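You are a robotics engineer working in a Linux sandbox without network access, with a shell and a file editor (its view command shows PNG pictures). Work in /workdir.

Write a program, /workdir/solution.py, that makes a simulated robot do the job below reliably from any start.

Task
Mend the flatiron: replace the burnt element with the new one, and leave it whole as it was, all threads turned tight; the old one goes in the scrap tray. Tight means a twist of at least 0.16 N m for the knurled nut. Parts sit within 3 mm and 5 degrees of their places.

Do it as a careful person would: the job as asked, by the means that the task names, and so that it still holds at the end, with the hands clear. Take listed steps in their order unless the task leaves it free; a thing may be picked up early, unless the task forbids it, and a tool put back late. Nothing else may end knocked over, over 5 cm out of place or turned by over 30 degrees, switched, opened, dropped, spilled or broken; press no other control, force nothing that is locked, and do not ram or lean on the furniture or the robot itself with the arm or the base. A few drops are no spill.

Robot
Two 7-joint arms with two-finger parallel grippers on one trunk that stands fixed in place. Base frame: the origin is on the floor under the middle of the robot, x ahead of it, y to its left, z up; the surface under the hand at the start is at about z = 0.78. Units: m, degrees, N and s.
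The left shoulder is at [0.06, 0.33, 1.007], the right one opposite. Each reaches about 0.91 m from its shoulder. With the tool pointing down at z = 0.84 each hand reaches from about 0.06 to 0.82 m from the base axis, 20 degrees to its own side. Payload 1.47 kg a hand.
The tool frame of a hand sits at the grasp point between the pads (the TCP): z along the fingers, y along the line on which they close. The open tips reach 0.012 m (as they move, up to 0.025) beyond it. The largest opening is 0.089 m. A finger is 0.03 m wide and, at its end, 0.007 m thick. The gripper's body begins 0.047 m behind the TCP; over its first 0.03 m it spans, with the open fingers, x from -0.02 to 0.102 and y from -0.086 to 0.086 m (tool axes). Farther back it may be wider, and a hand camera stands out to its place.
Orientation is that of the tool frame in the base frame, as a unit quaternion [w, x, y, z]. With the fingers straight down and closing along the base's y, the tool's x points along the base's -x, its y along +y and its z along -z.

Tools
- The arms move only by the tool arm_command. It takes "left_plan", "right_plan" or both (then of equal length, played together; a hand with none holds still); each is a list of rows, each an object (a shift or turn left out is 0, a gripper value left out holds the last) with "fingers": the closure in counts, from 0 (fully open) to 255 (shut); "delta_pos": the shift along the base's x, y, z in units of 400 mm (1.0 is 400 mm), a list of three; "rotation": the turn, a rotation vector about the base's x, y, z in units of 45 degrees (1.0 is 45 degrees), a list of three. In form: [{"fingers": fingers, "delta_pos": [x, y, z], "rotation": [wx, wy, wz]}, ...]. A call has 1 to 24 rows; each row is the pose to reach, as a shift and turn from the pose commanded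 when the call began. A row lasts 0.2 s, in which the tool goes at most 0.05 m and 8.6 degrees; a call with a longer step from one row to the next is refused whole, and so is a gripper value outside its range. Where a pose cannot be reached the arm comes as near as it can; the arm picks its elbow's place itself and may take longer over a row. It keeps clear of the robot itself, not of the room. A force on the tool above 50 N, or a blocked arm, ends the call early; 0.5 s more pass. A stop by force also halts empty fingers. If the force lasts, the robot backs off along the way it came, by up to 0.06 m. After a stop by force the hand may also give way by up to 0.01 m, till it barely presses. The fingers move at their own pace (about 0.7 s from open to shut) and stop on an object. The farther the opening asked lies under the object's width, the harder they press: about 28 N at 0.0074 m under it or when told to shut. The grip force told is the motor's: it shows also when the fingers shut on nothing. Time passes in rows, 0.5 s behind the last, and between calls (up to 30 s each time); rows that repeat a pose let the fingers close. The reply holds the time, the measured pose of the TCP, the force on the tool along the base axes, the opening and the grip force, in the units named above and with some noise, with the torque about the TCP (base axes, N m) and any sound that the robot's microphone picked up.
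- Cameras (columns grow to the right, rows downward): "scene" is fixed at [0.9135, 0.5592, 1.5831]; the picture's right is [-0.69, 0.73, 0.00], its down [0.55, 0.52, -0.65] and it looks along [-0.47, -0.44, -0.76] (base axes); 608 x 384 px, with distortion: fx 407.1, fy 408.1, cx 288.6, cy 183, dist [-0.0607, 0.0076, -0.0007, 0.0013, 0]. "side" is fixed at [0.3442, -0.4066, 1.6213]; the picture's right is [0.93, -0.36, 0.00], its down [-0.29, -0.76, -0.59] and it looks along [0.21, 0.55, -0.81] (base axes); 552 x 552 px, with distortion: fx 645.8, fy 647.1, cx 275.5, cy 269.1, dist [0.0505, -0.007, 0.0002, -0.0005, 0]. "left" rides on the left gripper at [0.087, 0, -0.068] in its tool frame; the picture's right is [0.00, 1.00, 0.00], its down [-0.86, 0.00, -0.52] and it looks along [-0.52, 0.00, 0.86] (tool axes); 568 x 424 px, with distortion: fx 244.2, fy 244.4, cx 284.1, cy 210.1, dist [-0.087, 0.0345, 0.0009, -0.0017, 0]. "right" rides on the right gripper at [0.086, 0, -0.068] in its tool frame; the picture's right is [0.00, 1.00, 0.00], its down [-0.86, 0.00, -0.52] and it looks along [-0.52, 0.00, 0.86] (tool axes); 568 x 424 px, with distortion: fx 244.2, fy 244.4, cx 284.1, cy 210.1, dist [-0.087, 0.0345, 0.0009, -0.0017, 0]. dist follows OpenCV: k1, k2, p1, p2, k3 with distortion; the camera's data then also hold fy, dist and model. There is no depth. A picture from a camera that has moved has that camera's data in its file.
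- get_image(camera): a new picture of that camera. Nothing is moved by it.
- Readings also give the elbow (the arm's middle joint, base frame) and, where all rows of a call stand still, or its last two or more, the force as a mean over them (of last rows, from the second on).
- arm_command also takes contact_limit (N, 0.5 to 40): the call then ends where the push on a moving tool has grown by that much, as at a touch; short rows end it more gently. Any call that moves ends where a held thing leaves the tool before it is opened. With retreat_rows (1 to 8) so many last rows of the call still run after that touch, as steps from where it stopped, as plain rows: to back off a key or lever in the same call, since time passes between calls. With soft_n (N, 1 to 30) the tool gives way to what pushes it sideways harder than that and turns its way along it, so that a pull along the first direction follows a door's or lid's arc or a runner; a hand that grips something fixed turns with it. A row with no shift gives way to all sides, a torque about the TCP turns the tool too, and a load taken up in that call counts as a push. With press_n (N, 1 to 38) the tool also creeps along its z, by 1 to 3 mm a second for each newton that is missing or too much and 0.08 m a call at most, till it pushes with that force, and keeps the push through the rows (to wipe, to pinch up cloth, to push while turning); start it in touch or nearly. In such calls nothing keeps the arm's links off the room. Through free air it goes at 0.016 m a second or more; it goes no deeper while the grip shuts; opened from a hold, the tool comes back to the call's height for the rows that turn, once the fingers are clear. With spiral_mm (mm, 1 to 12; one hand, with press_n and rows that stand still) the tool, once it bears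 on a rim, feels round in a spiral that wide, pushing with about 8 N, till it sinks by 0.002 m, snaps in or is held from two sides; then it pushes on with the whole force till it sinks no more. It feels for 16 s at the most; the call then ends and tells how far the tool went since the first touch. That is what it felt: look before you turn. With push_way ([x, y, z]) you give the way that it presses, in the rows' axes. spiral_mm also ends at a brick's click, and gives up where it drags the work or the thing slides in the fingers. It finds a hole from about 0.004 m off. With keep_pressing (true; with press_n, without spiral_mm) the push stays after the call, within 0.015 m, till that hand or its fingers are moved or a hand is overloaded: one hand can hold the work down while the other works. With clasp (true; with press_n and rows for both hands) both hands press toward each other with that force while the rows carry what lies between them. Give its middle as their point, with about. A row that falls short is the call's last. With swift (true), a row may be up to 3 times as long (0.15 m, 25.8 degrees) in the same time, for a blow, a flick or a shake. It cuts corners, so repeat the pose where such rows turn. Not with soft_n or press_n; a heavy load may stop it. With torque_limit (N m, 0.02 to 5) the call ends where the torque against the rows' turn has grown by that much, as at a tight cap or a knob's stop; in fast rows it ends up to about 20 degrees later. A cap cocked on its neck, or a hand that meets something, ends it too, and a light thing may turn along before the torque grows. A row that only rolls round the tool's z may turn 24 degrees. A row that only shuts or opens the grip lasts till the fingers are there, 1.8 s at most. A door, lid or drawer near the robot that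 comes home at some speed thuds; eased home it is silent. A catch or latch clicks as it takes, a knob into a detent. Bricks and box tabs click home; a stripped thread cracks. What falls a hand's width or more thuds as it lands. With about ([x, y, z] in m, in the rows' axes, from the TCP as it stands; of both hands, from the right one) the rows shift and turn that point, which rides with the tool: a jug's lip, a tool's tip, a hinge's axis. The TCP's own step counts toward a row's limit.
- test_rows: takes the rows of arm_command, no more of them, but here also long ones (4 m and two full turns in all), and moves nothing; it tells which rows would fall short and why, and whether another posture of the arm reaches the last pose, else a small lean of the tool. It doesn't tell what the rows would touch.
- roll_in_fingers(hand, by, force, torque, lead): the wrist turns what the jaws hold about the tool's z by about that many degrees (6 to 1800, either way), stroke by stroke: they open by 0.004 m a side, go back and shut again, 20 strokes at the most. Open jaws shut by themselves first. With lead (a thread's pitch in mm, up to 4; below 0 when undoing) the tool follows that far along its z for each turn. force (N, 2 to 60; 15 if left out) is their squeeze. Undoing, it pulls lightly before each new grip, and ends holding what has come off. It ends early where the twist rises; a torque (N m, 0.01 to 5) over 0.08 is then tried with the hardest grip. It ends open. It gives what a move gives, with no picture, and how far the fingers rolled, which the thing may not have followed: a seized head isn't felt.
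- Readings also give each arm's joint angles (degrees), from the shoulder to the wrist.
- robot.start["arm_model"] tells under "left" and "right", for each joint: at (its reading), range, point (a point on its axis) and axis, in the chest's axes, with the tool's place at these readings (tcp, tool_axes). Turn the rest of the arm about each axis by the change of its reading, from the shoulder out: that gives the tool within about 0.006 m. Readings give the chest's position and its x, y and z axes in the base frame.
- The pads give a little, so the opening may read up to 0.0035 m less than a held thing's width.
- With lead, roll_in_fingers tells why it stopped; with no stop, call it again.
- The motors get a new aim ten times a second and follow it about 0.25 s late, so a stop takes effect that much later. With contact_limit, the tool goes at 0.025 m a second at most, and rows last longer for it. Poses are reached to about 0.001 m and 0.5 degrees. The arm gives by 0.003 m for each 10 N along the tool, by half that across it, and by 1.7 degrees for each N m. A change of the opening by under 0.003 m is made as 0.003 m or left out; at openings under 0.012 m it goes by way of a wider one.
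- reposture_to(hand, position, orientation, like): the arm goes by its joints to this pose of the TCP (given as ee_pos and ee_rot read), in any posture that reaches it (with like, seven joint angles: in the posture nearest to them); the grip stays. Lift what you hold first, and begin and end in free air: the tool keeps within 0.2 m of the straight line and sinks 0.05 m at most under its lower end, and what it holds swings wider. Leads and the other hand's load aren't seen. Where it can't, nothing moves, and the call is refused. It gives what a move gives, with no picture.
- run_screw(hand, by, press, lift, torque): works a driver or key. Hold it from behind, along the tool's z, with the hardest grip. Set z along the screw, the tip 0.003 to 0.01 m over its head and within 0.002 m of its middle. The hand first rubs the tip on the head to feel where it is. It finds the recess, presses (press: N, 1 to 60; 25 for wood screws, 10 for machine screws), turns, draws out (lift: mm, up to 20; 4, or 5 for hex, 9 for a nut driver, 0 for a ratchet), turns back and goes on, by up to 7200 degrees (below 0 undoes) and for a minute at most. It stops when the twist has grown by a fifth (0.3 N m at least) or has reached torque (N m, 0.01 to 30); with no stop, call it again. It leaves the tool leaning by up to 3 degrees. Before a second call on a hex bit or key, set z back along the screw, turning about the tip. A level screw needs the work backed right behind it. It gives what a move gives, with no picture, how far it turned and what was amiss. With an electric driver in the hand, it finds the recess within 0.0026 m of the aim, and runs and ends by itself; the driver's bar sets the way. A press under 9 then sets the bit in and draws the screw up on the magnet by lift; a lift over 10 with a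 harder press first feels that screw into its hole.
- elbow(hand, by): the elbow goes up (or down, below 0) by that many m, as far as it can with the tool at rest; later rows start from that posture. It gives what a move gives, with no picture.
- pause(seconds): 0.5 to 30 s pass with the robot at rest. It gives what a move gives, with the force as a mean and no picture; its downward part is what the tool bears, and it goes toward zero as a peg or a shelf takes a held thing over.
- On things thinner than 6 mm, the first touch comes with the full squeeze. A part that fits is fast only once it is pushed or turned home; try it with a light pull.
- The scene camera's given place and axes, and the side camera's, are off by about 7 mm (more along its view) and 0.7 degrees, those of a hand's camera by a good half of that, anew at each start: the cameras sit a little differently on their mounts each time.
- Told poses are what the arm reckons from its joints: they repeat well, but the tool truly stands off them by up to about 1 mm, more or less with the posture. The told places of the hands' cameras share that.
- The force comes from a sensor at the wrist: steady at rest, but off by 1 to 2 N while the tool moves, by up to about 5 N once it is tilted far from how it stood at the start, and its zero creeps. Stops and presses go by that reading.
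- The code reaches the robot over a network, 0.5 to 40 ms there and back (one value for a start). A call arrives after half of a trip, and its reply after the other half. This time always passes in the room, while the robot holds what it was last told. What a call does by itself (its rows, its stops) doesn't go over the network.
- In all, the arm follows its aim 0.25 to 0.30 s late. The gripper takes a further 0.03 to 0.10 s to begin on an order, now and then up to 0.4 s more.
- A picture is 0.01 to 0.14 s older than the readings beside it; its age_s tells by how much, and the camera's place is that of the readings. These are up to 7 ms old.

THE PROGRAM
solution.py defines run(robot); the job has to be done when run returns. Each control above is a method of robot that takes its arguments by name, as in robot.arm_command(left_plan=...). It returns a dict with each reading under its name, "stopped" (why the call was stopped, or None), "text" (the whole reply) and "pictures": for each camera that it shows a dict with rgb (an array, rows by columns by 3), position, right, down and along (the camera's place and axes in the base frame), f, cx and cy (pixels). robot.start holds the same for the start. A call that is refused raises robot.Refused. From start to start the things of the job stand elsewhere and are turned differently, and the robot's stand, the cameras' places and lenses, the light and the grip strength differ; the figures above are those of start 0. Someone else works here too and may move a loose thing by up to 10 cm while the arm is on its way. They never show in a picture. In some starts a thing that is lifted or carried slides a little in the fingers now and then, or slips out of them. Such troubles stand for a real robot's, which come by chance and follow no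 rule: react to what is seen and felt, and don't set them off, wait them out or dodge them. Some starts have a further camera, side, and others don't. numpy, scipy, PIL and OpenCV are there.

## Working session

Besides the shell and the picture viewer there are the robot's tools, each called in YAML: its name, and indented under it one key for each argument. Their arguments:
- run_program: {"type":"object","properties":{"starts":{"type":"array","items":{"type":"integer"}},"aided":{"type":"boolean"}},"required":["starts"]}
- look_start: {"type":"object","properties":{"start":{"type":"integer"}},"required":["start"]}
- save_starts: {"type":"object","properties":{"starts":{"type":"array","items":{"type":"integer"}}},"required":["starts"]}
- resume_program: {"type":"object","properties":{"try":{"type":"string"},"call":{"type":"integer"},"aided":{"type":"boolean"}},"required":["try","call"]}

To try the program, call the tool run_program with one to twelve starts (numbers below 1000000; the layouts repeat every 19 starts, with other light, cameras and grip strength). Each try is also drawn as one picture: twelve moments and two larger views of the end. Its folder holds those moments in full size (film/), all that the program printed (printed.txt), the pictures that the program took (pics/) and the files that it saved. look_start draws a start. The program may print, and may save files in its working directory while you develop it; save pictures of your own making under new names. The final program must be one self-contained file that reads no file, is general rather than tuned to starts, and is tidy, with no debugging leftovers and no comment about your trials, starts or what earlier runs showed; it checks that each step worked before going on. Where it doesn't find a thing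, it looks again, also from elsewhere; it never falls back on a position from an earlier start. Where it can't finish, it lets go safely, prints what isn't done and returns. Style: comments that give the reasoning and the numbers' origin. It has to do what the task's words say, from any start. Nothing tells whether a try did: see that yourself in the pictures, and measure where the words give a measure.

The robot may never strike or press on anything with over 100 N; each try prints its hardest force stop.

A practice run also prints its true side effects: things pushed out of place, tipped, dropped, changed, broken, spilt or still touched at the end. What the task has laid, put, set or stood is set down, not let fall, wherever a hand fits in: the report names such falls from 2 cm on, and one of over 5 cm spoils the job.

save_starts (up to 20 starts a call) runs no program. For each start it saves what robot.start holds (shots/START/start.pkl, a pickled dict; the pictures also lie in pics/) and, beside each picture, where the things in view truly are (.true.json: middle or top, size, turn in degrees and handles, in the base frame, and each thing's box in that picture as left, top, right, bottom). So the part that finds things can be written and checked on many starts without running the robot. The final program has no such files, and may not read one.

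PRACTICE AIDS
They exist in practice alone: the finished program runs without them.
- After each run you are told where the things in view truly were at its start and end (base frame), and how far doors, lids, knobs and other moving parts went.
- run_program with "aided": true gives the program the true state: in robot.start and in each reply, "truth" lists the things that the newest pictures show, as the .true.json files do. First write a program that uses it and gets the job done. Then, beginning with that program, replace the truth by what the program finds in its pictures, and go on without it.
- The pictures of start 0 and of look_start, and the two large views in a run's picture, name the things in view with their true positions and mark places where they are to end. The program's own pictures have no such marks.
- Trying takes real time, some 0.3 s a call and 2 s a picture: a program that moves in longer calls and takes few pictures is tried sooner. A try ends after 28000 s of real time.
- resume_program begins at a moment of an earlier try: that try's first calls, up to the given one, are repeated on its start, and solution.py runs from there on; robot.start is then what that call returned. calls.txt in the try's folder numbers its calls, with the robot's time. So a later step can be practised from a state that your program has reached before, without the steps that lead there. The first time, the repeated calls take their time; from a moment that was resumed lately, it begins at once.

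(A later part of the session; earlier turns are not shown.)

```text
   T flatiron leaflet [0.87, 0.267, 0.913] [0.42, 0.193, 0.265] -78.0 0 [0.78, 1.045]
   T measuring jug [0.96, 0.53, 0.852] [0.173, 0.12, 0.145] 110.0 0 [0.78, 0.925]

start 10: the program ran to its end; ended at 25 s after 26 calls; force stops 0; side effects: none; picture: runs/010_start10/film.png
truly, at the start (base frame, m): flatiron base middle [0.707, 0.108, 0.843], turned -78.0 degrees; new element middle [0.697, 0.428, 0.804], turned 152.0 degrees; chrome hood middle [0.707, 0.108, 0.812], turned -78.0 degrees; red flatiron handle middle [0.703, 0.127, 0.853], turned -78.0 degrees; knurled nut middle [0.694, 0.167, 0.894], turned -78.0 degrees; knurled nut middle [0.715, 0.069, 0.894], turned -78.0 degrees; scrap top [0.746, -0.197, 0.784], turned -85.0 degrees
truly, at the end (base frame, m): flatiron base middle [0.707, 0.108, 0.843], turned -78.0 degrees; new element middle [0.697, 0.428, 0.804], turned 152.0 degrees; chrome hood middle [0.707, 0.108, 0.812], turned -78.0 degrees; red flatiron handle middle [0.703, 0.127, 0.853], turned -78.0 degrees; knurled nut middle [0.694, 0.167, 0.894], turned -78.0 degrees; knurled nut middle [0.715, 0.069, 0.894], turned -78.0 degrees; scrap top [0.746, -0.197, 0.784], turned -85.0 degrees; element rest middle [0.719, 0.398, 0.788], turned -97.0 degrees; plastic cup middle [0.93, 0.47, 0.83], turned -90.0 degrees; grey silicone mat middle [0.707, 0.108, 0.782], turned -78.0 degrees; flatiron leaflet middle [1.02, 0.167, 0.913], turned -78.0 degrees; measuring jug middle [1.11, 0.43, 0.852], turned 110.0 degrees
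.6 pos [0.658  0.1332 0.9906] ypr [-160.2    0.1    0. ] F [ 0.7 -0.4  0. ] T [ 0.06  0.1  -0.01] open 0.0014 0.1 q [ 8.  33.4 15.7 68.1 -8.9 79.5 42.6] stop 
roll t 19.1 pos [0.6583 0.1332 0.9902] ypr [84.8 -0.1 -0.2] F [ 0.7 -0.4 -0.3] T [0.06 0.09 0.01] open 0.0014 0.1 q [ -4.2  36.9  35.8  67.7 -20.9  81.4 -66.3] stop 
0.81 left hand would fall short: row 19, 20, 21, 22 (row 19: the arm is stretched; short by 0.007 m and 0.0 degrees; no clear posture reaches the last pose from here; it does with the tool turned by [-3.0,
0.85 left hand would fall short: row 18, 19, 20, 21, 22 (row 18: the arm is stretched; short by 0.006 m and 0.0 degrees; no clear posture reaches the last pose from here; it does with the tool turned by [-
0.915 left hand would fall short: row 15, 16, 17, 18, 19, 20, 21, 22 (row 15: the arm is stretched; short by 0.004 m and 0.0 degrees; no clear posture reaches the last pose from here; it does with the tool 
0.94 left hand would fall short: row 14, 15, 16, 17, 18, 19, 20, 21, 22 (row 14: the arm is stretched; short by 0.006 m and 0.0 degrees; no clear posture reaches the last pose from here; it does with the t
0.99 left hand would fall short: row 11, 12, 13, 14, 15, 16, 17, 18, 19, 20, 21, 22 (row 11: the arm is stretched; short by 0.007 m and 0.0 degrees; no clear posture reaches the last pose from here; it doe
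roll t 23.1 pos [0.6824 0.4258 0.9904] ypr [-124.9   -0.2    0.2] F [ 0.3  0.3 -0.2] T [-0.05  0.04 -0.01] open 0.0014 0.1 q [-12.7  32.9   5.9  67.9  -3.   79.4  48. ] stop 
   T flatiron base [0.707, 0.108, 0.843] [0.199, 0.108, 0.118] -78.0 0 [0.784, 0.902]
   T new element [0.697, 0.428, 0.804] [0.183, 0.094, 0.016] 152.0 0 [0.796, 0.812]
   T chrome hood [0.707, 0.108, 0.812] [0.198, 0.107, 0.04] -78.0 0 [0.792, 0.832]
   T red flatiron handle [0.703, 0.127, 0.853] [0.145, 0.026, 0.07] -78.0 0 [0.818, 0.888]
   T knurled nut [0.694, 0.167, 0.894] [0.026, 0.025, 0.012] -78.0 0 [0.888, 0.9]
   T knurled nut [0.715, 0.069, 0.894] [0.026, 0.025, 0.012] -78.0 0 [0.888, 0.9]
   T scrap None [0.229, 0.129] -85.0 None None
   T element rest [0.719, 0.398, 0.788] [0.21, 0.11, 0.016] -97.0 0 [0.78, 0.796]
   T plastic cup [0.93, 0.47, 0.83] [0.074, 0.072, 0.1] -90.0 0 [0.78, 0.88]
   T grey silicone mat [0.707, 0.108, 0.782] [0.25, 0.15, 0.004] -78.0 0 [0.78, 0.784]
   T flatiron leaflet [1.02, 0.167, 0.913] [0.42, 0.193, 0.265] -78.0 0 [0.78, 1.045]
   T measuring jug [1.11, 0.43, 0.852] [0.173, 0.12, 0.145] 110.0 0 [0.78, 0.925]

start 11: the program ran to its end; ended at 28 s after 26 calls; force stops 0; side effects: none; picture: runs/010_start11/film.png
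truly, at the start (base frame, m): flatiron base middle [0.523, 0.102, 0.843], turned -93.0 degrees; new element middle [0.619, 0.405, 0.802], turned -171.0 degrees; chrome hood middle [0.523, 0.102, 0.812], turned -93.0 degrees; red flatiron handle middle [0.525, 0.121, 0.853], turned -93.0 degrees; knurled nut middle [0.527, 0.161, 0.894], turned -93.0 degrees; knurled nut middle [0.521, 0.062, 0.894], turned -93.0 degrees; scrap top [0.59, -0.216, 0.784], turned -80.0 degrees; grey silicone mat middle [0.523, 0.102, 0.782], turned -93.0 degrees; scrap tray middle [0.59, -0.216, 0.791], turned -80.0 degrees
truly, at the end (base frame, m): flatiron base middle [0.523, 0.102, 0.843], turned -93.0 degrees; new element middle [0.619, 0.405, 0.802], turned -171.0 degrees; chrome hood middle [0.523, 0.102, 0.812], turned -93.0 degrees; red flatiron handle middle [0.525, 0.121, 0.853], turned -93.0 degrees; knurled nut middle [0.527, 0.161, 0.894], turned -93.0 degrees; knurled nut middle [0.521, 0.062, 0.894], turned -93.0 degrees; scrap top [0.59, -0.216, 0.784], turned -80.0 degrees; element rest middle [0.628, 0.362, 0.788], turned -80.0 degrees; plastic cup middle [0.78, 0.47, 0.83], turned -90.0 degrees; flatiron leaflet middle [0.87, 0.167, 0.913], turned -78.0 degrees; grey silicone mat middle [0.523, 0.102, 0.782], turned -93.0 degrees; measuring jug middle [0.96, 0.43, 0.852], turned 110.0 degrees
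0.5231 0.1114 0.9907] ypr [-160.    -0.2   -0.3] F [-0.3  0.4 -0.4] T [-0.05 -0.04 -0.01] open 0.001 0.1 q [ 17.7   7.5   8.1 104.   -1.1  68.8  46.1] stop 
roll t 22.7 pos [0.5235 0.1114 0.9902] ypr [85.1  0.1  0.2] F [ 0.2  0.2 -0.5] T [-0.02  0.03  0.  ] open 0.001 0.2 q [ 11.6   7.6  14.5 104.1  -1.9  68.6 -68.4] stop 
0.81 left hand would fall short: row 19, 20, 21, 22 (row 19: the arm is stretched; short by 0.007 m and 0.0 degrees; no clear posture reaches the last pose from here; it does with the tool turned by [-3.0,
0.85 left hand would fall short: row 18, 19, 20, 21, 22 (row 18: the arm is stretched; short by 0.006 m and 0.0 degrees; no clear posture reaches the last pose from here; it does with the tool turned by [-
0.915 left hand would fall short: row 15, 16, 17, 18, 19, 20, 21, 22 (row 15: the arm is stretched; short by 0.004 m and 0.0 degrees; no clear posture reaches the last pose from here; it does with the tool 
0.94 left hand would fall short: row 14, 15, 16, 17, 18, 19, 20, 21, 22 (row 14: the arm is stretched; short by 0.005 m and 0.0 degrees; no clear posture reaches the last pose from here; it does with the t
0.99 left hand would fall short: row 11, 12, 13, 14, 15, 16, 17, 18, 19, 20, 21, 22 (row 11: the arm is stretched; short by 0.007 m and 0.0 degrees; no clear posture reaches the last pose from here; it doe
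roll t 26.7 pos [0.6194 0.4048 0.9902] ypr [-125.     0.1    0.1] F [-0.1 -0.2 -0.2] T [ 0.02 -0.02  0.  ] open 0.001 0.1 q [  7.8  18.4 -18.4  90.6   6.   71.9  43.5] stop 
   T flatiron base [0.523, 0.102, 0.843] [0.199, 0.108, 0.118] -93.0 0 [0.784, 0.902]
   T new element [0.619, 0.405, 0.802] [0.183, 0.094, 0.016] -171.0 7 [0.788, 0.816]
   T chrome hood [0.523, 0.102, 0.812] [0.198, 0.107, 0.04] -93.0 0 [0.792, 0.832]
   T red flatiron handle [0.525, 0.121, 0.853] [0.145, 0.026, 0.07] -93.0 0 [0.818, 0.888]
   T knurled nut [0.527, 0.161, 0.894] [0.026, 0.025, 0.012] -93.0 0 [0.888, 0.9]
   T knurled nut [0.521, 0.062, 0.894] [0.026, 0.025, 0.012] -93.0 0 [0.888, 0.9]
   T scrap None [0.229, 0.129] -80.0 None None
   T element rest [0.628, 0.362, 0.788] [0.21, 0.11, 0.016] -80.0 0 [0.78, 0.796]
   T plastic cup [0.78, 0.47, 0.83] [0.074, 0.072, 0.1] -90.0 0 [0.78, 0.88]
   T flatiron leaflet [0.87, 0.167, 0.913] [0.42, 0.193, 0.265] -78.0 0 [0.78, 1.045]
   T grey silicone mat [0.523, 0.102, 0.782] [0.25, 0.15, 0.004] -93.0 0 [0.78, 0.784]
   T measuring jug [0.96, 0.43, 0.852] [0.173, 0.12, 0.145] 110.0 0 [0.78, 0.925]

start 13: the program ran to its end; ended at 27 s after 26 calls; force stops 0; side effects: none; picture: runs/010_start13/film.png
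truly, at the start (base frame, m): flatiron base middle [0.59, 0.087, 0.843], turned -96.0 degrees; new element middle [0.565, 0.359, 0.802], turned 103.0 degrees; chrome hood middle [0.59, 0.087, 0.812], turned -96.0 degrees; red flatiron handle middle [0.592, 0.106, 0.853], turned -96.0 degrees; knurled nut middle [0.596, 0.146, 0.894], turned -96.0 degrees; knurled nut middle [0.586, 0.047, 0.894], turned -96.0 degrees; scrap top [0.572, -0.211, 0.784], turned -76.0 degrees; scrap tray middle [0.572, -0.211, 0.791], turned -76.0 degrees; grey silicone mat middle [0.59, 0.087, 0.782], turned -96.0 degrees
truly, at the end (base frame, m): flatiron base middle [0.59, 0.087, 0.843], turned -96.0 degrees; new element middle [0.565, 0.359, 0.802], turned 103.0 degrees; chrome hood middle [0.59, 0.087, 0.812], turned -96.0 degrees; red flatiron handle middle [0.592, 0.106, 0.853], turned -96.0 degrees; knurled nut middle [0.596, 0.146, 0.894], turned -96.0 degrees; knurled nut middle [0.586, 0.047, 0.894], turned -96.0 degrees; scrap top [0.572, -0.211, 0.784], turned -76.0 degrees; element rest middle [0.619, 0.357, 0.788], turned -80.0 degrees; plastic cup middle [0.78, 0.47, 0.83], turned -90.0 degrees; grey silicone mat middle [0.59, 0.087, 0.782], turned -96.0 degrees; flatiron leaflet middle [0.87, 0.167, 0.913], turned -78.0 degrees; measuring jug middle [0.96, 0.43, 0.852], turned 110.0 degrees
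18.3 pos [0.5914 0.097  0.9901] ypr [-160.    -0.2   -0.2] F [ 0.  -0.6 -0.2] T [0.09 0.01 0.  ] open 0.0016 0.2 q [12.2 21.7 14.2 85.4 -5.4 73.7 47. ] stop 
roll t 19.9 pos [0.5908 0.0961 0.9897] ypr [84.7 -0.1 -0.2] F [-0.2 -0.4 -0.1] T [ 0.07 -0.01 -0.01] open 0.0016 0.1 q [  0.6  23.2  29.3  86.  -11.7  73.8 -64.2] stop 
0.81 left hand would fall short: row 19, 20, 21, 22 (row 19: the arm is stretched; short by 0.007 m and 0.0 degrees; no clear posture reaches the last pose from here; it does with the tool turned by [-3.0,
0.85 left hand would fall short: row 18, 19, 20, 21, 22 (row 18: the arm is stretched; short by 0.006 m and 0.0 degrees; no clear posture reaches the last pose from here; it does with the tool turned by [-
0.915 left hand would fall short: row 15, 16, 17, 18, 19, 20, 21, 22 (row 15: the arm is stretched; short by 0.003 m and 0.0 degrees; no clear posture reaches the last pose from here; it does with the tool 
0.94 left hand would fall short: row 14, 15, 16, 17, 18, 19, 20, 21, 22 (row 14: the arm is stretched; short by 0.006 m and 0.0 degrees; no clear posture reaches the last pose from here; it does with the t
0.99 left hand would fall short: row 11, 12, 13, 14, 15, 16, 17, 18, 19, 20, 21, 22 (row 11: the arm is stretched; short by 0.007 m and 0.0 degrees; no clear posture reaches the last pose from here; it doe
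roll t 24.7 pos [0.5662 0.3591 0.9904] ypr [-124.6   -0.1    0.1] F [-0.1 -0.3 -0.4] T [ 0.06 -0.02  0.  ] open 0.0016 0.0 q [-13.1   6.3  10.2 105.6  -1.1  68.1  52.9] stop 
   T flatiron base [0.59, 0.087, 0.843] [0.199, 0.108, 0.118] -96.0 0 [0.784, 0.902]
   T new element [0.565, 0.359, 0.802] [0.183, 0.094, 0.016] 103.0 19 [0.778, 0.827]
   T chrome hood [0.59, 0.087, 0.812] [0.198, 0.107, 0.04] -96.0 0 [0.792, 0.832]
   T red flatiron handle [0.592, 0.106, 0.853] [0.145, 0.026, 0.07] -96.0 0 [0.818, 0.888]
   T knurled nut [0.596, 0.146, 0.894] [0.026, 0.025, 0.012] -96.0 0 [0.888, 0.9]
   T knurled nut [0.586, 0.047, 0.894] [0.026, 0.025, 0.012] -96.0 0 [0.888, 0.9]
   T scrap None [0.229, 0.129] -76.0 None None
   T element rest [0.619, 0.357, 0.788] [0.21, 0.11, 0.016] -80.0 0 [0.78, 0.796]
   T plastic cup [0.78, 0.47, 0.83] [0.074, 0.072, 0.1] -90.0 0 [0.78, 0.88]
   T grey silicone mat [0.59, 0.087, 0.782] [0.25, 0.15, 0.004] -96.0 0 [0.78, 0.784]
   T flatiron leaflet [0.87, 0.167, 0.913] [0.42, 0.193, 0.265] -78.0 0 [0.78, 1.045]
   T measuring jug [0.96, 0.43, 0.852] [0.173, 0.12, 0.145] 110.0 0 [0.78, 0.925]

start 14: the program ran to its end; ended at 20 s after 26 calls; force stops 0; side effects: none; picture: runs/010_start14/film.png
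truly, at the start (base frame, m): flatiron base middle [0.572, 0.194, 0.843], turned -93.0 degrees; new element middle [0.567, 0.517, 0.798], turned -154.0 degrees; chrome hood middle [0.572, 0.194, 0.812], turned -93.0 degrees; red flatiron handle middle [0.573, 0.213, 0.853], turned -93.0 degrees; knurled nut middle [0.575, 0.253, 0.894], turned -93.0 degrees; knurled nut middle [0.57, 0.153, 0.894], turned -93.0 degrees; scrap top [0.579, -0.135, 0.784], turned -92.0 degrees; scrap tray middle [0.579, -0.135, 0.791], turned -92.0 degrees; grey silicone mat middle [0.572, 0.194, 0.782], turned -93.0 degrees
truly, at the end (base frame, m): flatiron base middle [0.572, 0.194, 0.843], turned -93.0 degrees; new element middle [0.567, 0.517, 0.798], turned -154.0 degrees; chrome hood middle [0.572, 0.194, 0.812], turned -93.0 degrees; red flatiron handle middle [0.573, 0.213, 0.853], turned -93.0 degrees; knurled nut middle [0.575, 0.253, 0.894], turned -93.0 degrees; knurled nut middle [0.57, 0.153, 0.894], turned -93.0 degrees; scrap top [0.579, -0.135, 0.784], turned -92.0 degrees; element rest middle [0.66, 0.452, 0.788], turned -89.0 degrees; plastic cup middle [0.78, 0.57, 0.83], turned -90.0 degrees; grey silicone mat middle [0.572, 0.194, 0.782], turned -93.0 degrees; flatiron leaflet middle [0.87, 0.267, 0.913], turned -78.0 degrees; measuring jug middle [0.96, 0.53, 0.852], turned 110.0 degrees
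[0.5722 0.2047 0.9893] ypr [-160.3    0.1   -0.1] F [-0.3  0.1 -0.1] T [-0.01 -0.04  0.  ] open 0.0016 0.1 q [  6.9  10.3   7.5 100.7  -1.6  69.1  34.6] stop 
roll t 14.6 pos [0.5726 0.2042 0.9897] ypr [84.8  0.1 -0.2] F [ 0.1  0.  -0.1] T [-0.01  0.01  0.  ] open 0.0016 0.1 q [ -0.6  10.5  15.7 100.8  -3.   68.9 -79.3] stop 
0.81 left hand would fall short: row 19, 20, 21, 22 (row 19: the arm is stretched; short by 0.007 m and 0.0 degrees; no clear posture reaches the last pose from here; it does with the tool turned by [-3.0,
0.85 left hand would fall short: row 18, 19, 20, 21, 22 (row 18: the arm is stretched; short by 0.006 m and 0.0 degrees; no clear posture reaches the last pose from here; it does with the tool turned by [-
0.915 left hand would fall short: row 15, 16, 17, 18, 19, 20, 21, 22 (row 15: the arm is stretched; short by 0.004 m and 0.0 degrees; no clear posture reaches the last pose from here; it does with the tool 
0.94 left hand would fall short: row 14, 15, 16, 17, 18, 19, 20, 21, 22 (row 14: the arm is stretched; short by 0.006 m and 0.0 degrees; no clear posture reaches the last pose from here; it does with the t
0.99 left hand would fall short: row 11, 12, 13, 14, 15, 16, 17, 18, 19, 20, 21, 22 (row 11: the arm is stretched; short by 0.007 m and 0.0 degrees; no clear posture reaches the last pose from here; it doe
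roll t 18.7 pos [0.5669 0.5167 0.9906] ypr [-124.8    0.2    0.1] F [ 0.1 -0.2  0. ] T [0.03 0.01 0.  ] open 0.0016 0.1 q [ -9.2  12.8 -12.4  97.4   2.9  69.8  33. ] stop 
   T flatiron base [0.572, 0.194, 0.843] [0.199, 0.108, 0.118] -93.0 0 [0.784, 0.902]
   T new element [0.567, 0.517, 0.798] [0.183, 0.094, 0.016] -154.0 14 [0.773, 0.823]
   T chrome hood [0.572, 0.194, 0.812] [0.198, 0.107, 0.04] -93.0 0 [0.792, 0.832]
   T red flatiron handle [0.573, 0.213, 0.853] [0.145, 0.026, 0.07] -93.0 0 [0.818, 0.888]
   T knurled nut [0.575, 0.253, 0.894] [0.026, 0.025, 0.012] -93.0 0 [0.888, 0.9]
   T knurled nut [0.57, 0.153, 0.894] [0.026, 0.025, 0.012] -93.0 0 [0.888, 0.9]
   T scrap None [0.229, 0.129] -92.0 None None
   T element rest [0.66, 0.452, 0.788] [0.21, 0.11, 0.016] -89.0 0 [0.78, 0.796]
   T plastic cup [0.78, 0.57, 0.83] [0.074, 0.072, 0.1] -90.0 0 [0.78, 0.88]
   T grey silicone mat [0.572, 0.194, 0.782] [0.25, 0.15, 0.004] -93.0 0 [0.78, 0.784]
   T flatiron leaflet [0.87, 0.267, 0.913] [0.42, 0.193, 0.265] -78.0 0 [0.78, 1.045]
   T measuring jug [0.96, 0.53, 0.852] [0.173, 0.12, 0.145] 110.0 0 [0.78, 0.925]

start 16: the program ran to its end; ended at 27 s after 26 calls; force stops 0; side effects: none; picture: runs/010_start16/film.png
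truly, at the start (base frame, m): flatiron base middle [0.503, 0.144, 0.843], turned -97.0 degrees; new element middle [0.556, 0.356, 0.802], turned -27.0 degrees; chrome hood middle [0.503, 0.144, 0.812], turned -97.0 degrees; red flatiron handle middle [0.505, 0.163, 0.853], turned -97.0 degrees; knurled nut middle [0.51, 0.203, 0.894], turned -97.0 degrees; knurled nut middle [0.498, 0.104, 0.894], turned -97.0 degrees; scrap top [0.517, -0.143, 0.784], turned -98.0 degrees; scrap tray middle [0.517, -0.143, 0.791], turned -98.0 degrees; grey silicone mat middle [0.503, 0.144, 0.782], turned -97.0 degrees; element rest middle [0.58, 0.42, 0.788], turned -94.0 degrees
truly, at the end (base frame, m): flatiron base middle [0.503, 0.144, 0.843], turned -97.0 degrees; new element middle [0.556, 0.356, 0.802], turned -27.0 degrees; chrome hood middle [0.503, 0.144, 0.812], turned -97.0 degrees; red flatiron handle middle [0.505, 0.163, 0.853], turned -97.0 degrees; knurled nut middle [0.51, 0.203, 0.894], turned -97.0 degrees; knurled nut middle [0.498, 0.104, 0.894], turned -97.0 degrees; scrap top [0.517, -0.143, 0.784], turned -98.0 degrees; element rest middle [0.58, 0.42, 0.788], turned -94.0 degrees; plastic cup middle [0.73, 0.52, 0.83], turned -90.0 degrees; grey silicone mat middle [0.503, 0.144, 0.782], turned -97.0 degrees; flatiron leaflet middle [0.82, 0.217, 0.913], turned -78.0 degrees; measuring jug middle [0.91, 0.48, 0.852], turned 110.0 degrees
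[0.5033 0.1528 0.99  ] ypr [-160.    -0.     0.1] F [-0.4  0.1 -0.4] T [-0.01 -0.06  0.  ] open 0.0016 0.1 q [ 32.8   0.6 -11.1 112.4   0.2  67.   41.7] stop 
roll t 20.3 pos [0.5037 0.1531 0.9902] ypr [84.7  0.   0. ] F [-0.4 -0.1 -0.6] T [ 0.01 -0.07 -0.01] open 0.0016 0.0 q [ 30.3   0.7  -8.6 112.3   0.1  67.  -73.6] stop 
0.81 left hand would fall short: row 19, 20, 21, 22 (row 19: the arm is stretched; short by 0.007 m and 0.0 degrees; no clear posture reaches the last pose from here; it does with the tool turned by [-3.0,
0.85 left hand would fall short: row 18, 19, 20, 21, 22 (row 18: the arm is stretched; short by 0.006 m and 0.0 degrees; no clear posture reaches the last pose from here; it does with the tool turned by [-
0.915 left hand would fall short: row 15, 16, 17, 18, 19, 20, 21, 22 (row 15: the arm is stretched; short by 0.004 m and 0.0 degrees; no clear posture reaches the last pose from here; it does with the tool 
0.94 left hand would fall short: row 14, 15, 16, 17, 18, 19, 20, 21, 22 (row 14: the arm is stretched; short by 0.005 m and 0.0 degrees; no clear posture reaches the last pose from here; it does with the t
0.99 left hand would fall short: row 11, 12, 13, 14, 15, 16, 17, 18, 19, 20, 21, 22 (row 11: the arm is stretched; short by 0.007 m and 0.0 degrees; no clear posture reaches the last pose from here; it doe
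roll t 25.6 pos [0.5561 0.3568 0.9894] ypr [-124.9   -0.1    0.1] F [-0.3 -0.1 -0.5] T [ 0.01 -0.05 -0.01] open 0.0016 0.0 q [ 19.1   4.7 -23.  108.1   2.1  67.6  50.4] stop 
   T flatiron base [0.503, 0.144, 0.843] [0.199, 0.108, 0.118] -97.0 0 [0.784, 0.902]
   T new element [0.556, 0.356, 0.802] [0.183, 0.094, 0.016] -27.0 7 [0.786, 0.817]
   T chrome hood [0.503, 0.144, 0.812] [0.198, 0.107, 0.04] -97.0 0 [0.792, 0.832]
   T red flatiron handle [0.505, 0.163, 0.853] [0.145, 0.026, 0.07] -97.0 0 [0.818, 0.888]
   T knurled nut [0.51, 0.203, 0.894] [0.026, 0.025, 0.012] -97.0 0 [0.888, 0.9]
   T knurled nut [0.498, 0.104, 0.894] [0.026, 0.025, 0.012] -97.0 0 [0.888, 0.9]
   T scrap None [0.229, 0.129] -98.0 None None
   T element rest [0.58, 0.42, 0.788] [0.21, 0.11, 0.016] -94.0 0 [0.78, 0.796]
   T plastic cup [0.73, 0.52, 0.83] [0.074, 0.072, 0.1] -90.0 0 [0.78, 0.88]
   T grey silicone mat [0.503, 0.144, 0.782] [0.25, 0.15, 0.004] -97.0 0 [0.78, 0.784]
   T flatiron leaflet [0.82, 0.217, 0.913] [0.42, 0.193, 0.265] -78.0 0 [0.78, 1.045]
   T measuring jug [0.91, 0.48, 0.852] [0.173, 0.12, 0.145] 110.0 0 [0.78, 0.925]

start 17: the program ran to its end; ended at 24 s after 26 calls; force stops 0; side effects: none; picture: runs/010_start17/film.png
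truly, at the start (base frame, m): flatiron base middle [0.683, 0.251, 0.843], turned -79.0 degrees; new element middle [0.683, 0.526, 0.803], turned 55.0 degrees; chrome hood middle [0.683, 0.251, 0.812], turned -79.0 degrees; red flatiron handle middle [0.679, 0.269, 0.853], turned -79.0 degrees; knurled nut middle [0.671, 0.309, 0.894], turned -79.0 degrees; knurled nut middle [0.691, 0.211, 0.894], turned -79.0 degrees; scrap top [0.631, -0.085, 0.784], turned -95.0 degrees; scrap tray middle [0.631, -0.085, 0.791], turned -95.0 degrees; grey silicone mat middle [0.683, 0.251, 0.782], turned -79.0 degrees
truly, at the end (base frame, m): flatiron base middle [0.683, 0.251, 0.843], turned -79.0 degrees; new element middle [0.683, 0.526, 0.803], turned 55.0 degrees; chrome hood middle [0.683, 0.251, 0.812], turned -79.0 degrees; red flatiron handle middle [0.679, 0.269, 0.853], turned -79.0 degrees; knurled nut middle [0.671, 0.309, 0.894], turned -79.0 degrees; knurled nut middle [0.691, 0.211, 0.894], turned -79.0 degrees; scrap top [0.631, -0.085, 0.784], turned -95.0 degrees; element rest middle [0.72, 0.542, 0.788], turned -73.0 degrees; plastic cup middle [0.88, 0.62, 0.83], turned -90.0 degrees; grey silicone mat middle [0.683, 0.251, 0.782], turned -79.0 degrees; flatiron leaflet middle [0.97, 0.317, 0.913], turned -78.0 degrees; measuring jug middle [1.06, 0.58, 0.852], turned 110.0 degrees
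t 16.6 pos [0.6813 0.2608 0.9907] ypr [-160.2    0.1    0.1] F [0.1 0.  0.4] T [-0.01  0.01 -0.01] open 0.0012 0.0 q [-4.2 32.2 15.8 69.9 -8.5 78.8 30.7] stop 
roll t 18.2 pos [0.6813 0.2611 0.9906] ypr [85.1 -0.  -0.2] F [ 0.  -0.1  0.5] T [0.01 0.   0.  ] open 0.0012 0.1 q [-16.6  35.6  35.5  69.7 -20.1  80.5 -78.1] stop 
0.81 left hand would fall short: row 19, 20, 21, 22 (row 19: the arm is stretched; short by 0.007 m and 0.0 degrees; no clear posture reaches the last pose from here; it does with the tool turned by [-3.0,
0.85 left hand would fall short: row 18, 19, 20, 21, 22 (row 18: the arm is stretched; short by 0.006 m and 0.0 degrees; no clear posture reaches the last pose from here; it does with the tool turned by [-
0.915 left hand would fall short: row 15, 16, 17, 18, 19, 20, 21, 22 (row 15: the arm is stretched; short by 0.004 m and 0.0 degrees; no clear posture reaches the last pose from here; it does with the tool 
0.94 left hand would fall short: row 14, 15, 16, 17, 18, 19, 20, 21, 22 (row 14: the arm is stretched; short by 0.005 m and 0.0 degrees; no clear posture reaches the last pose from here; it does with the t
0.99 left hand would fall short: row 11, 12, 13, 14, 15, 16, 17, 18, 19, 20, 21, 22 (row 11: the arm is stretched; short by 0.007 m and 0.0 degrees; no clear posture reaches the last pose from here; it doe
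roll t 22.3 pos [0.6614 0.5187 0.9903] ypr [-124.8    0.     0.2] F [-0.1  0.1 -0.2] T [-0.02 -0.01 -0.01] open 0.0012 0.1 q [-21.3  32.8   5.8  68.1  -3.   79.1  39.3] stop 
   T flatiron base [0.683, 0.251, 0.843] [0.199, 0.108, 0.118] -79.0 0 [0.784, 0.902]
   T new element [0.683, 0.526, 0.803] [0.183, 0.094, 0.016] 55.0 12 [0.779, 0.827]
   T chrome hood [0.683, 0.251, 0.812] [0.198, 0.107, 0.04] -79.0 0 [0.792, 0.832]
   T red flatiron handle [0.679, 0.269, 0.853] [0.145, 0.026, 0.07] -79.0 0 [0.818, 0.888]
   T knurled nut [0.671, 0.309, 0.894] [0.026, 0.025, 0.012] -79.0 0 [0.888, 0.9]
   T knurled nut [0.691, 0.211, 0.894] [0.026, 0.025, 0.012] -79.0 0 [0.888, 0.9]
   T scrap None [0.229, 0.129] -95.0 None None
   T element rest [0.72, 0.542, 0.788] [0.21, 0.11, 0.016] -73.0 0 [0.78, 0.796]
   T plastic cup [0.88, 0.62, 0.83] [0.074, 0.072, 0.1] -90.0 0 [0.78, 0.88]
   T grey silicone mat [0.683, 0.251, 0.782] [0.25, 0.15, 0.004] -79.0 0 [0.78, 0.784]
   T flatiron leaflet [0.97, 0.317, 0.913] [0.42, 0.193, 0.265] -78.0 0 [0.78, 1.045]
   T measuring jug [1.06, 0.58, 0.852] [0.173, 0.12, 0.145] 110.0 0 [0.78, 0.925]
```

```bash
cd /workdir; ls -d runs/* | tail -12 | tr '\n' ' '; R=$(ls -d runs/*start10 | tail -1); cut -c1-260 $R/printed.txt | head -22; ls -l --time-style=full-iso runs/0[12]*/s0.pkl runs/0[12]*/e2.pkl | awk '{print $7,$9}' | sort
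```

```text
runs/010_start1 runs/010_start10 runs/010_start11 runs/010_start13 runs/010_start14 runs/010_start16 runs/010_start17 runs/010_start2 runs/010_start3 runs/010_start5 runs/010_start6 runs/010_start9 right t 2.2 pos [ 0.2999 -0.4194  1.1196] ypr [-0.  -0.1  0.3] F [0.1 0.4 0.2] T [-0.05  0.01  0.01] open 0.0887 0.1 q [  45.9  -57.6  -32.   124.4  -27.6  106.7 -161.2] stop 
S1 t 3.7 pos [0.4702 0.4199 1.1007] ypr [-0.1 -0.  -0.2] F [-0.2 -0.2  0.1] T [ 0.02 -0.04  0.  ] open 0.0014 0.1 q [  84.7  -49.4  -60.4  103.2  -42.4  102.4 -155.4] stop 
S2 t 5.9 pos [0.4707 0.0814 1.1004] ypr [0.2 0.1 0.1] F [0.6 0.4 0.6] T [-0.03  0.04  0.  ] open 0.0014 0.0 q [ 132.   -22.6  -84.3   93.1  -22.5   89.5 -131.3] stop 
repost t 15.8 pos [0.6581 0.1328 0.9907] ypr [-45.    0.1   0.2] F [-0.2  0.3  0.1] T [-0.05 -0.02  0.  ] open 0.0014 0.0 q [ 19.1  32.8  -1.1  67.9   0.4  79.3 152.9] stop 
[ 18.18925468  32.86669027  -0.01256009  67.8788177    0.00758981  79.24906275 153.19744832]
roll t 17.6 pos [0.658  0.1332 0.9906] ypr [-160.2    0.1    0. ] F [ 0.7 -0.4  0. ] T [ 0.06  0.1  -0.01] open 0.0014 0.1 q [ 8.  33.4 15.7 68.1 -8.9 79.5 42.6] stop 
roll t 19.1 pos [0.6583 0.1332 0.9902] ypr [84.8 -0.1 -0.2] F [ 0.7 -0.4 -0.3] T [0.06 0.09 0.01] open 0.0014 0.1 q [ -4.2  36.9  35.8  67.7 -20.9  81.4 -66.3] stop 
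0.81 left hand would fall short: row 19, 20, 21, 22 (row 19: the arm is stretched; short by 0.007 m and 0.0 degrees; no clear posture reaches the last pose from here; it does with the tool turned by [-3.0,
0.85 left hand would fall short: row 18, 19, 20, 21, 22 (row 18: the arm is stretched; short by 0.006 m and 0.0 degrees; no clear posture reaches the last pose from here; it does with the tool turned by [-
0.915 left hand would fall short: row 15, 16, 17, 18, 19, 20, 21, 22 (row 15: the arm is stretched; short by 0.004 m and 0.0 degrees; no clear posture reaches the last pose from here; it does with the tool 
0.94 left hand would fall short: row 14, 15, 16, 17, 18, 19, 20, 21, 22 (row 14: the arm is stretched; short by 0.006 m and 0.0 degrees; no clear posture reaches the last pose from here; it does with the t
0.99 left hand would fall short: row 11, 12, 13, 14, 15, 16, 17, 18, 19, 20, 21, 22 (row 11: the arm is stretched; short by 0.007 m and 0.0 degrees; no clear posture reaches the last pose from here; it doe
roll t 23.1 pos [0.6824 0.4258 0.9904] ypr [-124.9   -0.2    0.2] F [ 0.3  0.3 -0.2] T [-0.05  0.04 -0.01] open 0.0014 0.1 q [-12.7  32.9   5.9  67.9  -3.   79.4  48. ] stop 
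   T flatiron base [0.707, 0.108, 0.843] [0.199, 0.108, 0.118] -78.0 0 [0.784, 0.902]
   T new element [0.697, 0.428, 0.804] [0.183, 0.094, 0.016] 152.0 0 [0.796, 0.812]
   T chrome hood [0.707, 0.108, 0.812] [0.198, 0.107, 0.04] -78.0 0 [0.792, 0.832]
   T red flatiron handle [0.703, 0.127, 0.853] [0.145, 0.026, 0.07] -78.0 0 [0.818, 0.888]
   T knurled nut [0.694, 0.167, 0.894] [0.026, 0.025, 0.012] -78.0 0 [0.888, 0.9]
   T knurled nut [0.715, 0.069, 0.894] [0.026, 0.025, 0.012] -78.0 0 [0.888, 0.9]
   T scrap None [0.229, 0.129] -85.0 None None
   T element rest [0.719, 0.398, 0.788] [0.21, 0.11, 0.016] -97.0 0 [0.78, 0.796]
   T plastic cup [0.93, 0.47, 0.83] [0.074, 0.072, 0.1] -90.0 0 [0.78, 0.88]
02:50:13.979649087 runs/010_start6/s0.pkl
02:50:14.109817327 runs/010_start11/s0.pkl
02:50:14.367649087 runs/010_start3/s0.pkl
02:50:14.394681638 runs/010_start9/s0.pkl
02:50:41.252445454 runs/010_start1/s0.pkl
02:50:43.027649087 runs/010_start9/e2.pkl
02:50:43.251649087 runs/010_start2/s0.pkl
02:50:43.611649087 runs/010_start5/s0.pkl
02:50:43.691649087 runs/010_start17/s0.pkl
02:50:45.418013465 runs/010_start6/e2.pkl
02:50:47.646050000 runs/010_start11/e2.pkl
02:50:47.662658920 runs/010_start3/e2.pkl
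02:51:07.824221099 runs/010_start10/s0.pkl
02:51:09.387649087 runs/010_start14/s0.pkl
02:51:12.519649087 runs/010_start16/s0.pkl
02:51:12.547649087 runs/010_start13/s0.pkl
02:51:12.631649087 runs/010_start17/e2.pkl
02:51:13.003649087 runs/010_start1/e2.pkl
02:51:14.085288097 runs/010_start5/e2.pkl
02:51:14.537440389 runs/010_start2/e2.pkl
02:51:36.856802583 runs/010_start14/e2.pkl
02:51:37.444785073 runs/010_start10/e2.pkl
02:51:44.727649087 runs/010_start16/e2.pkl
02:51:46.099630029 runs/010_start13/e2.pkl
```

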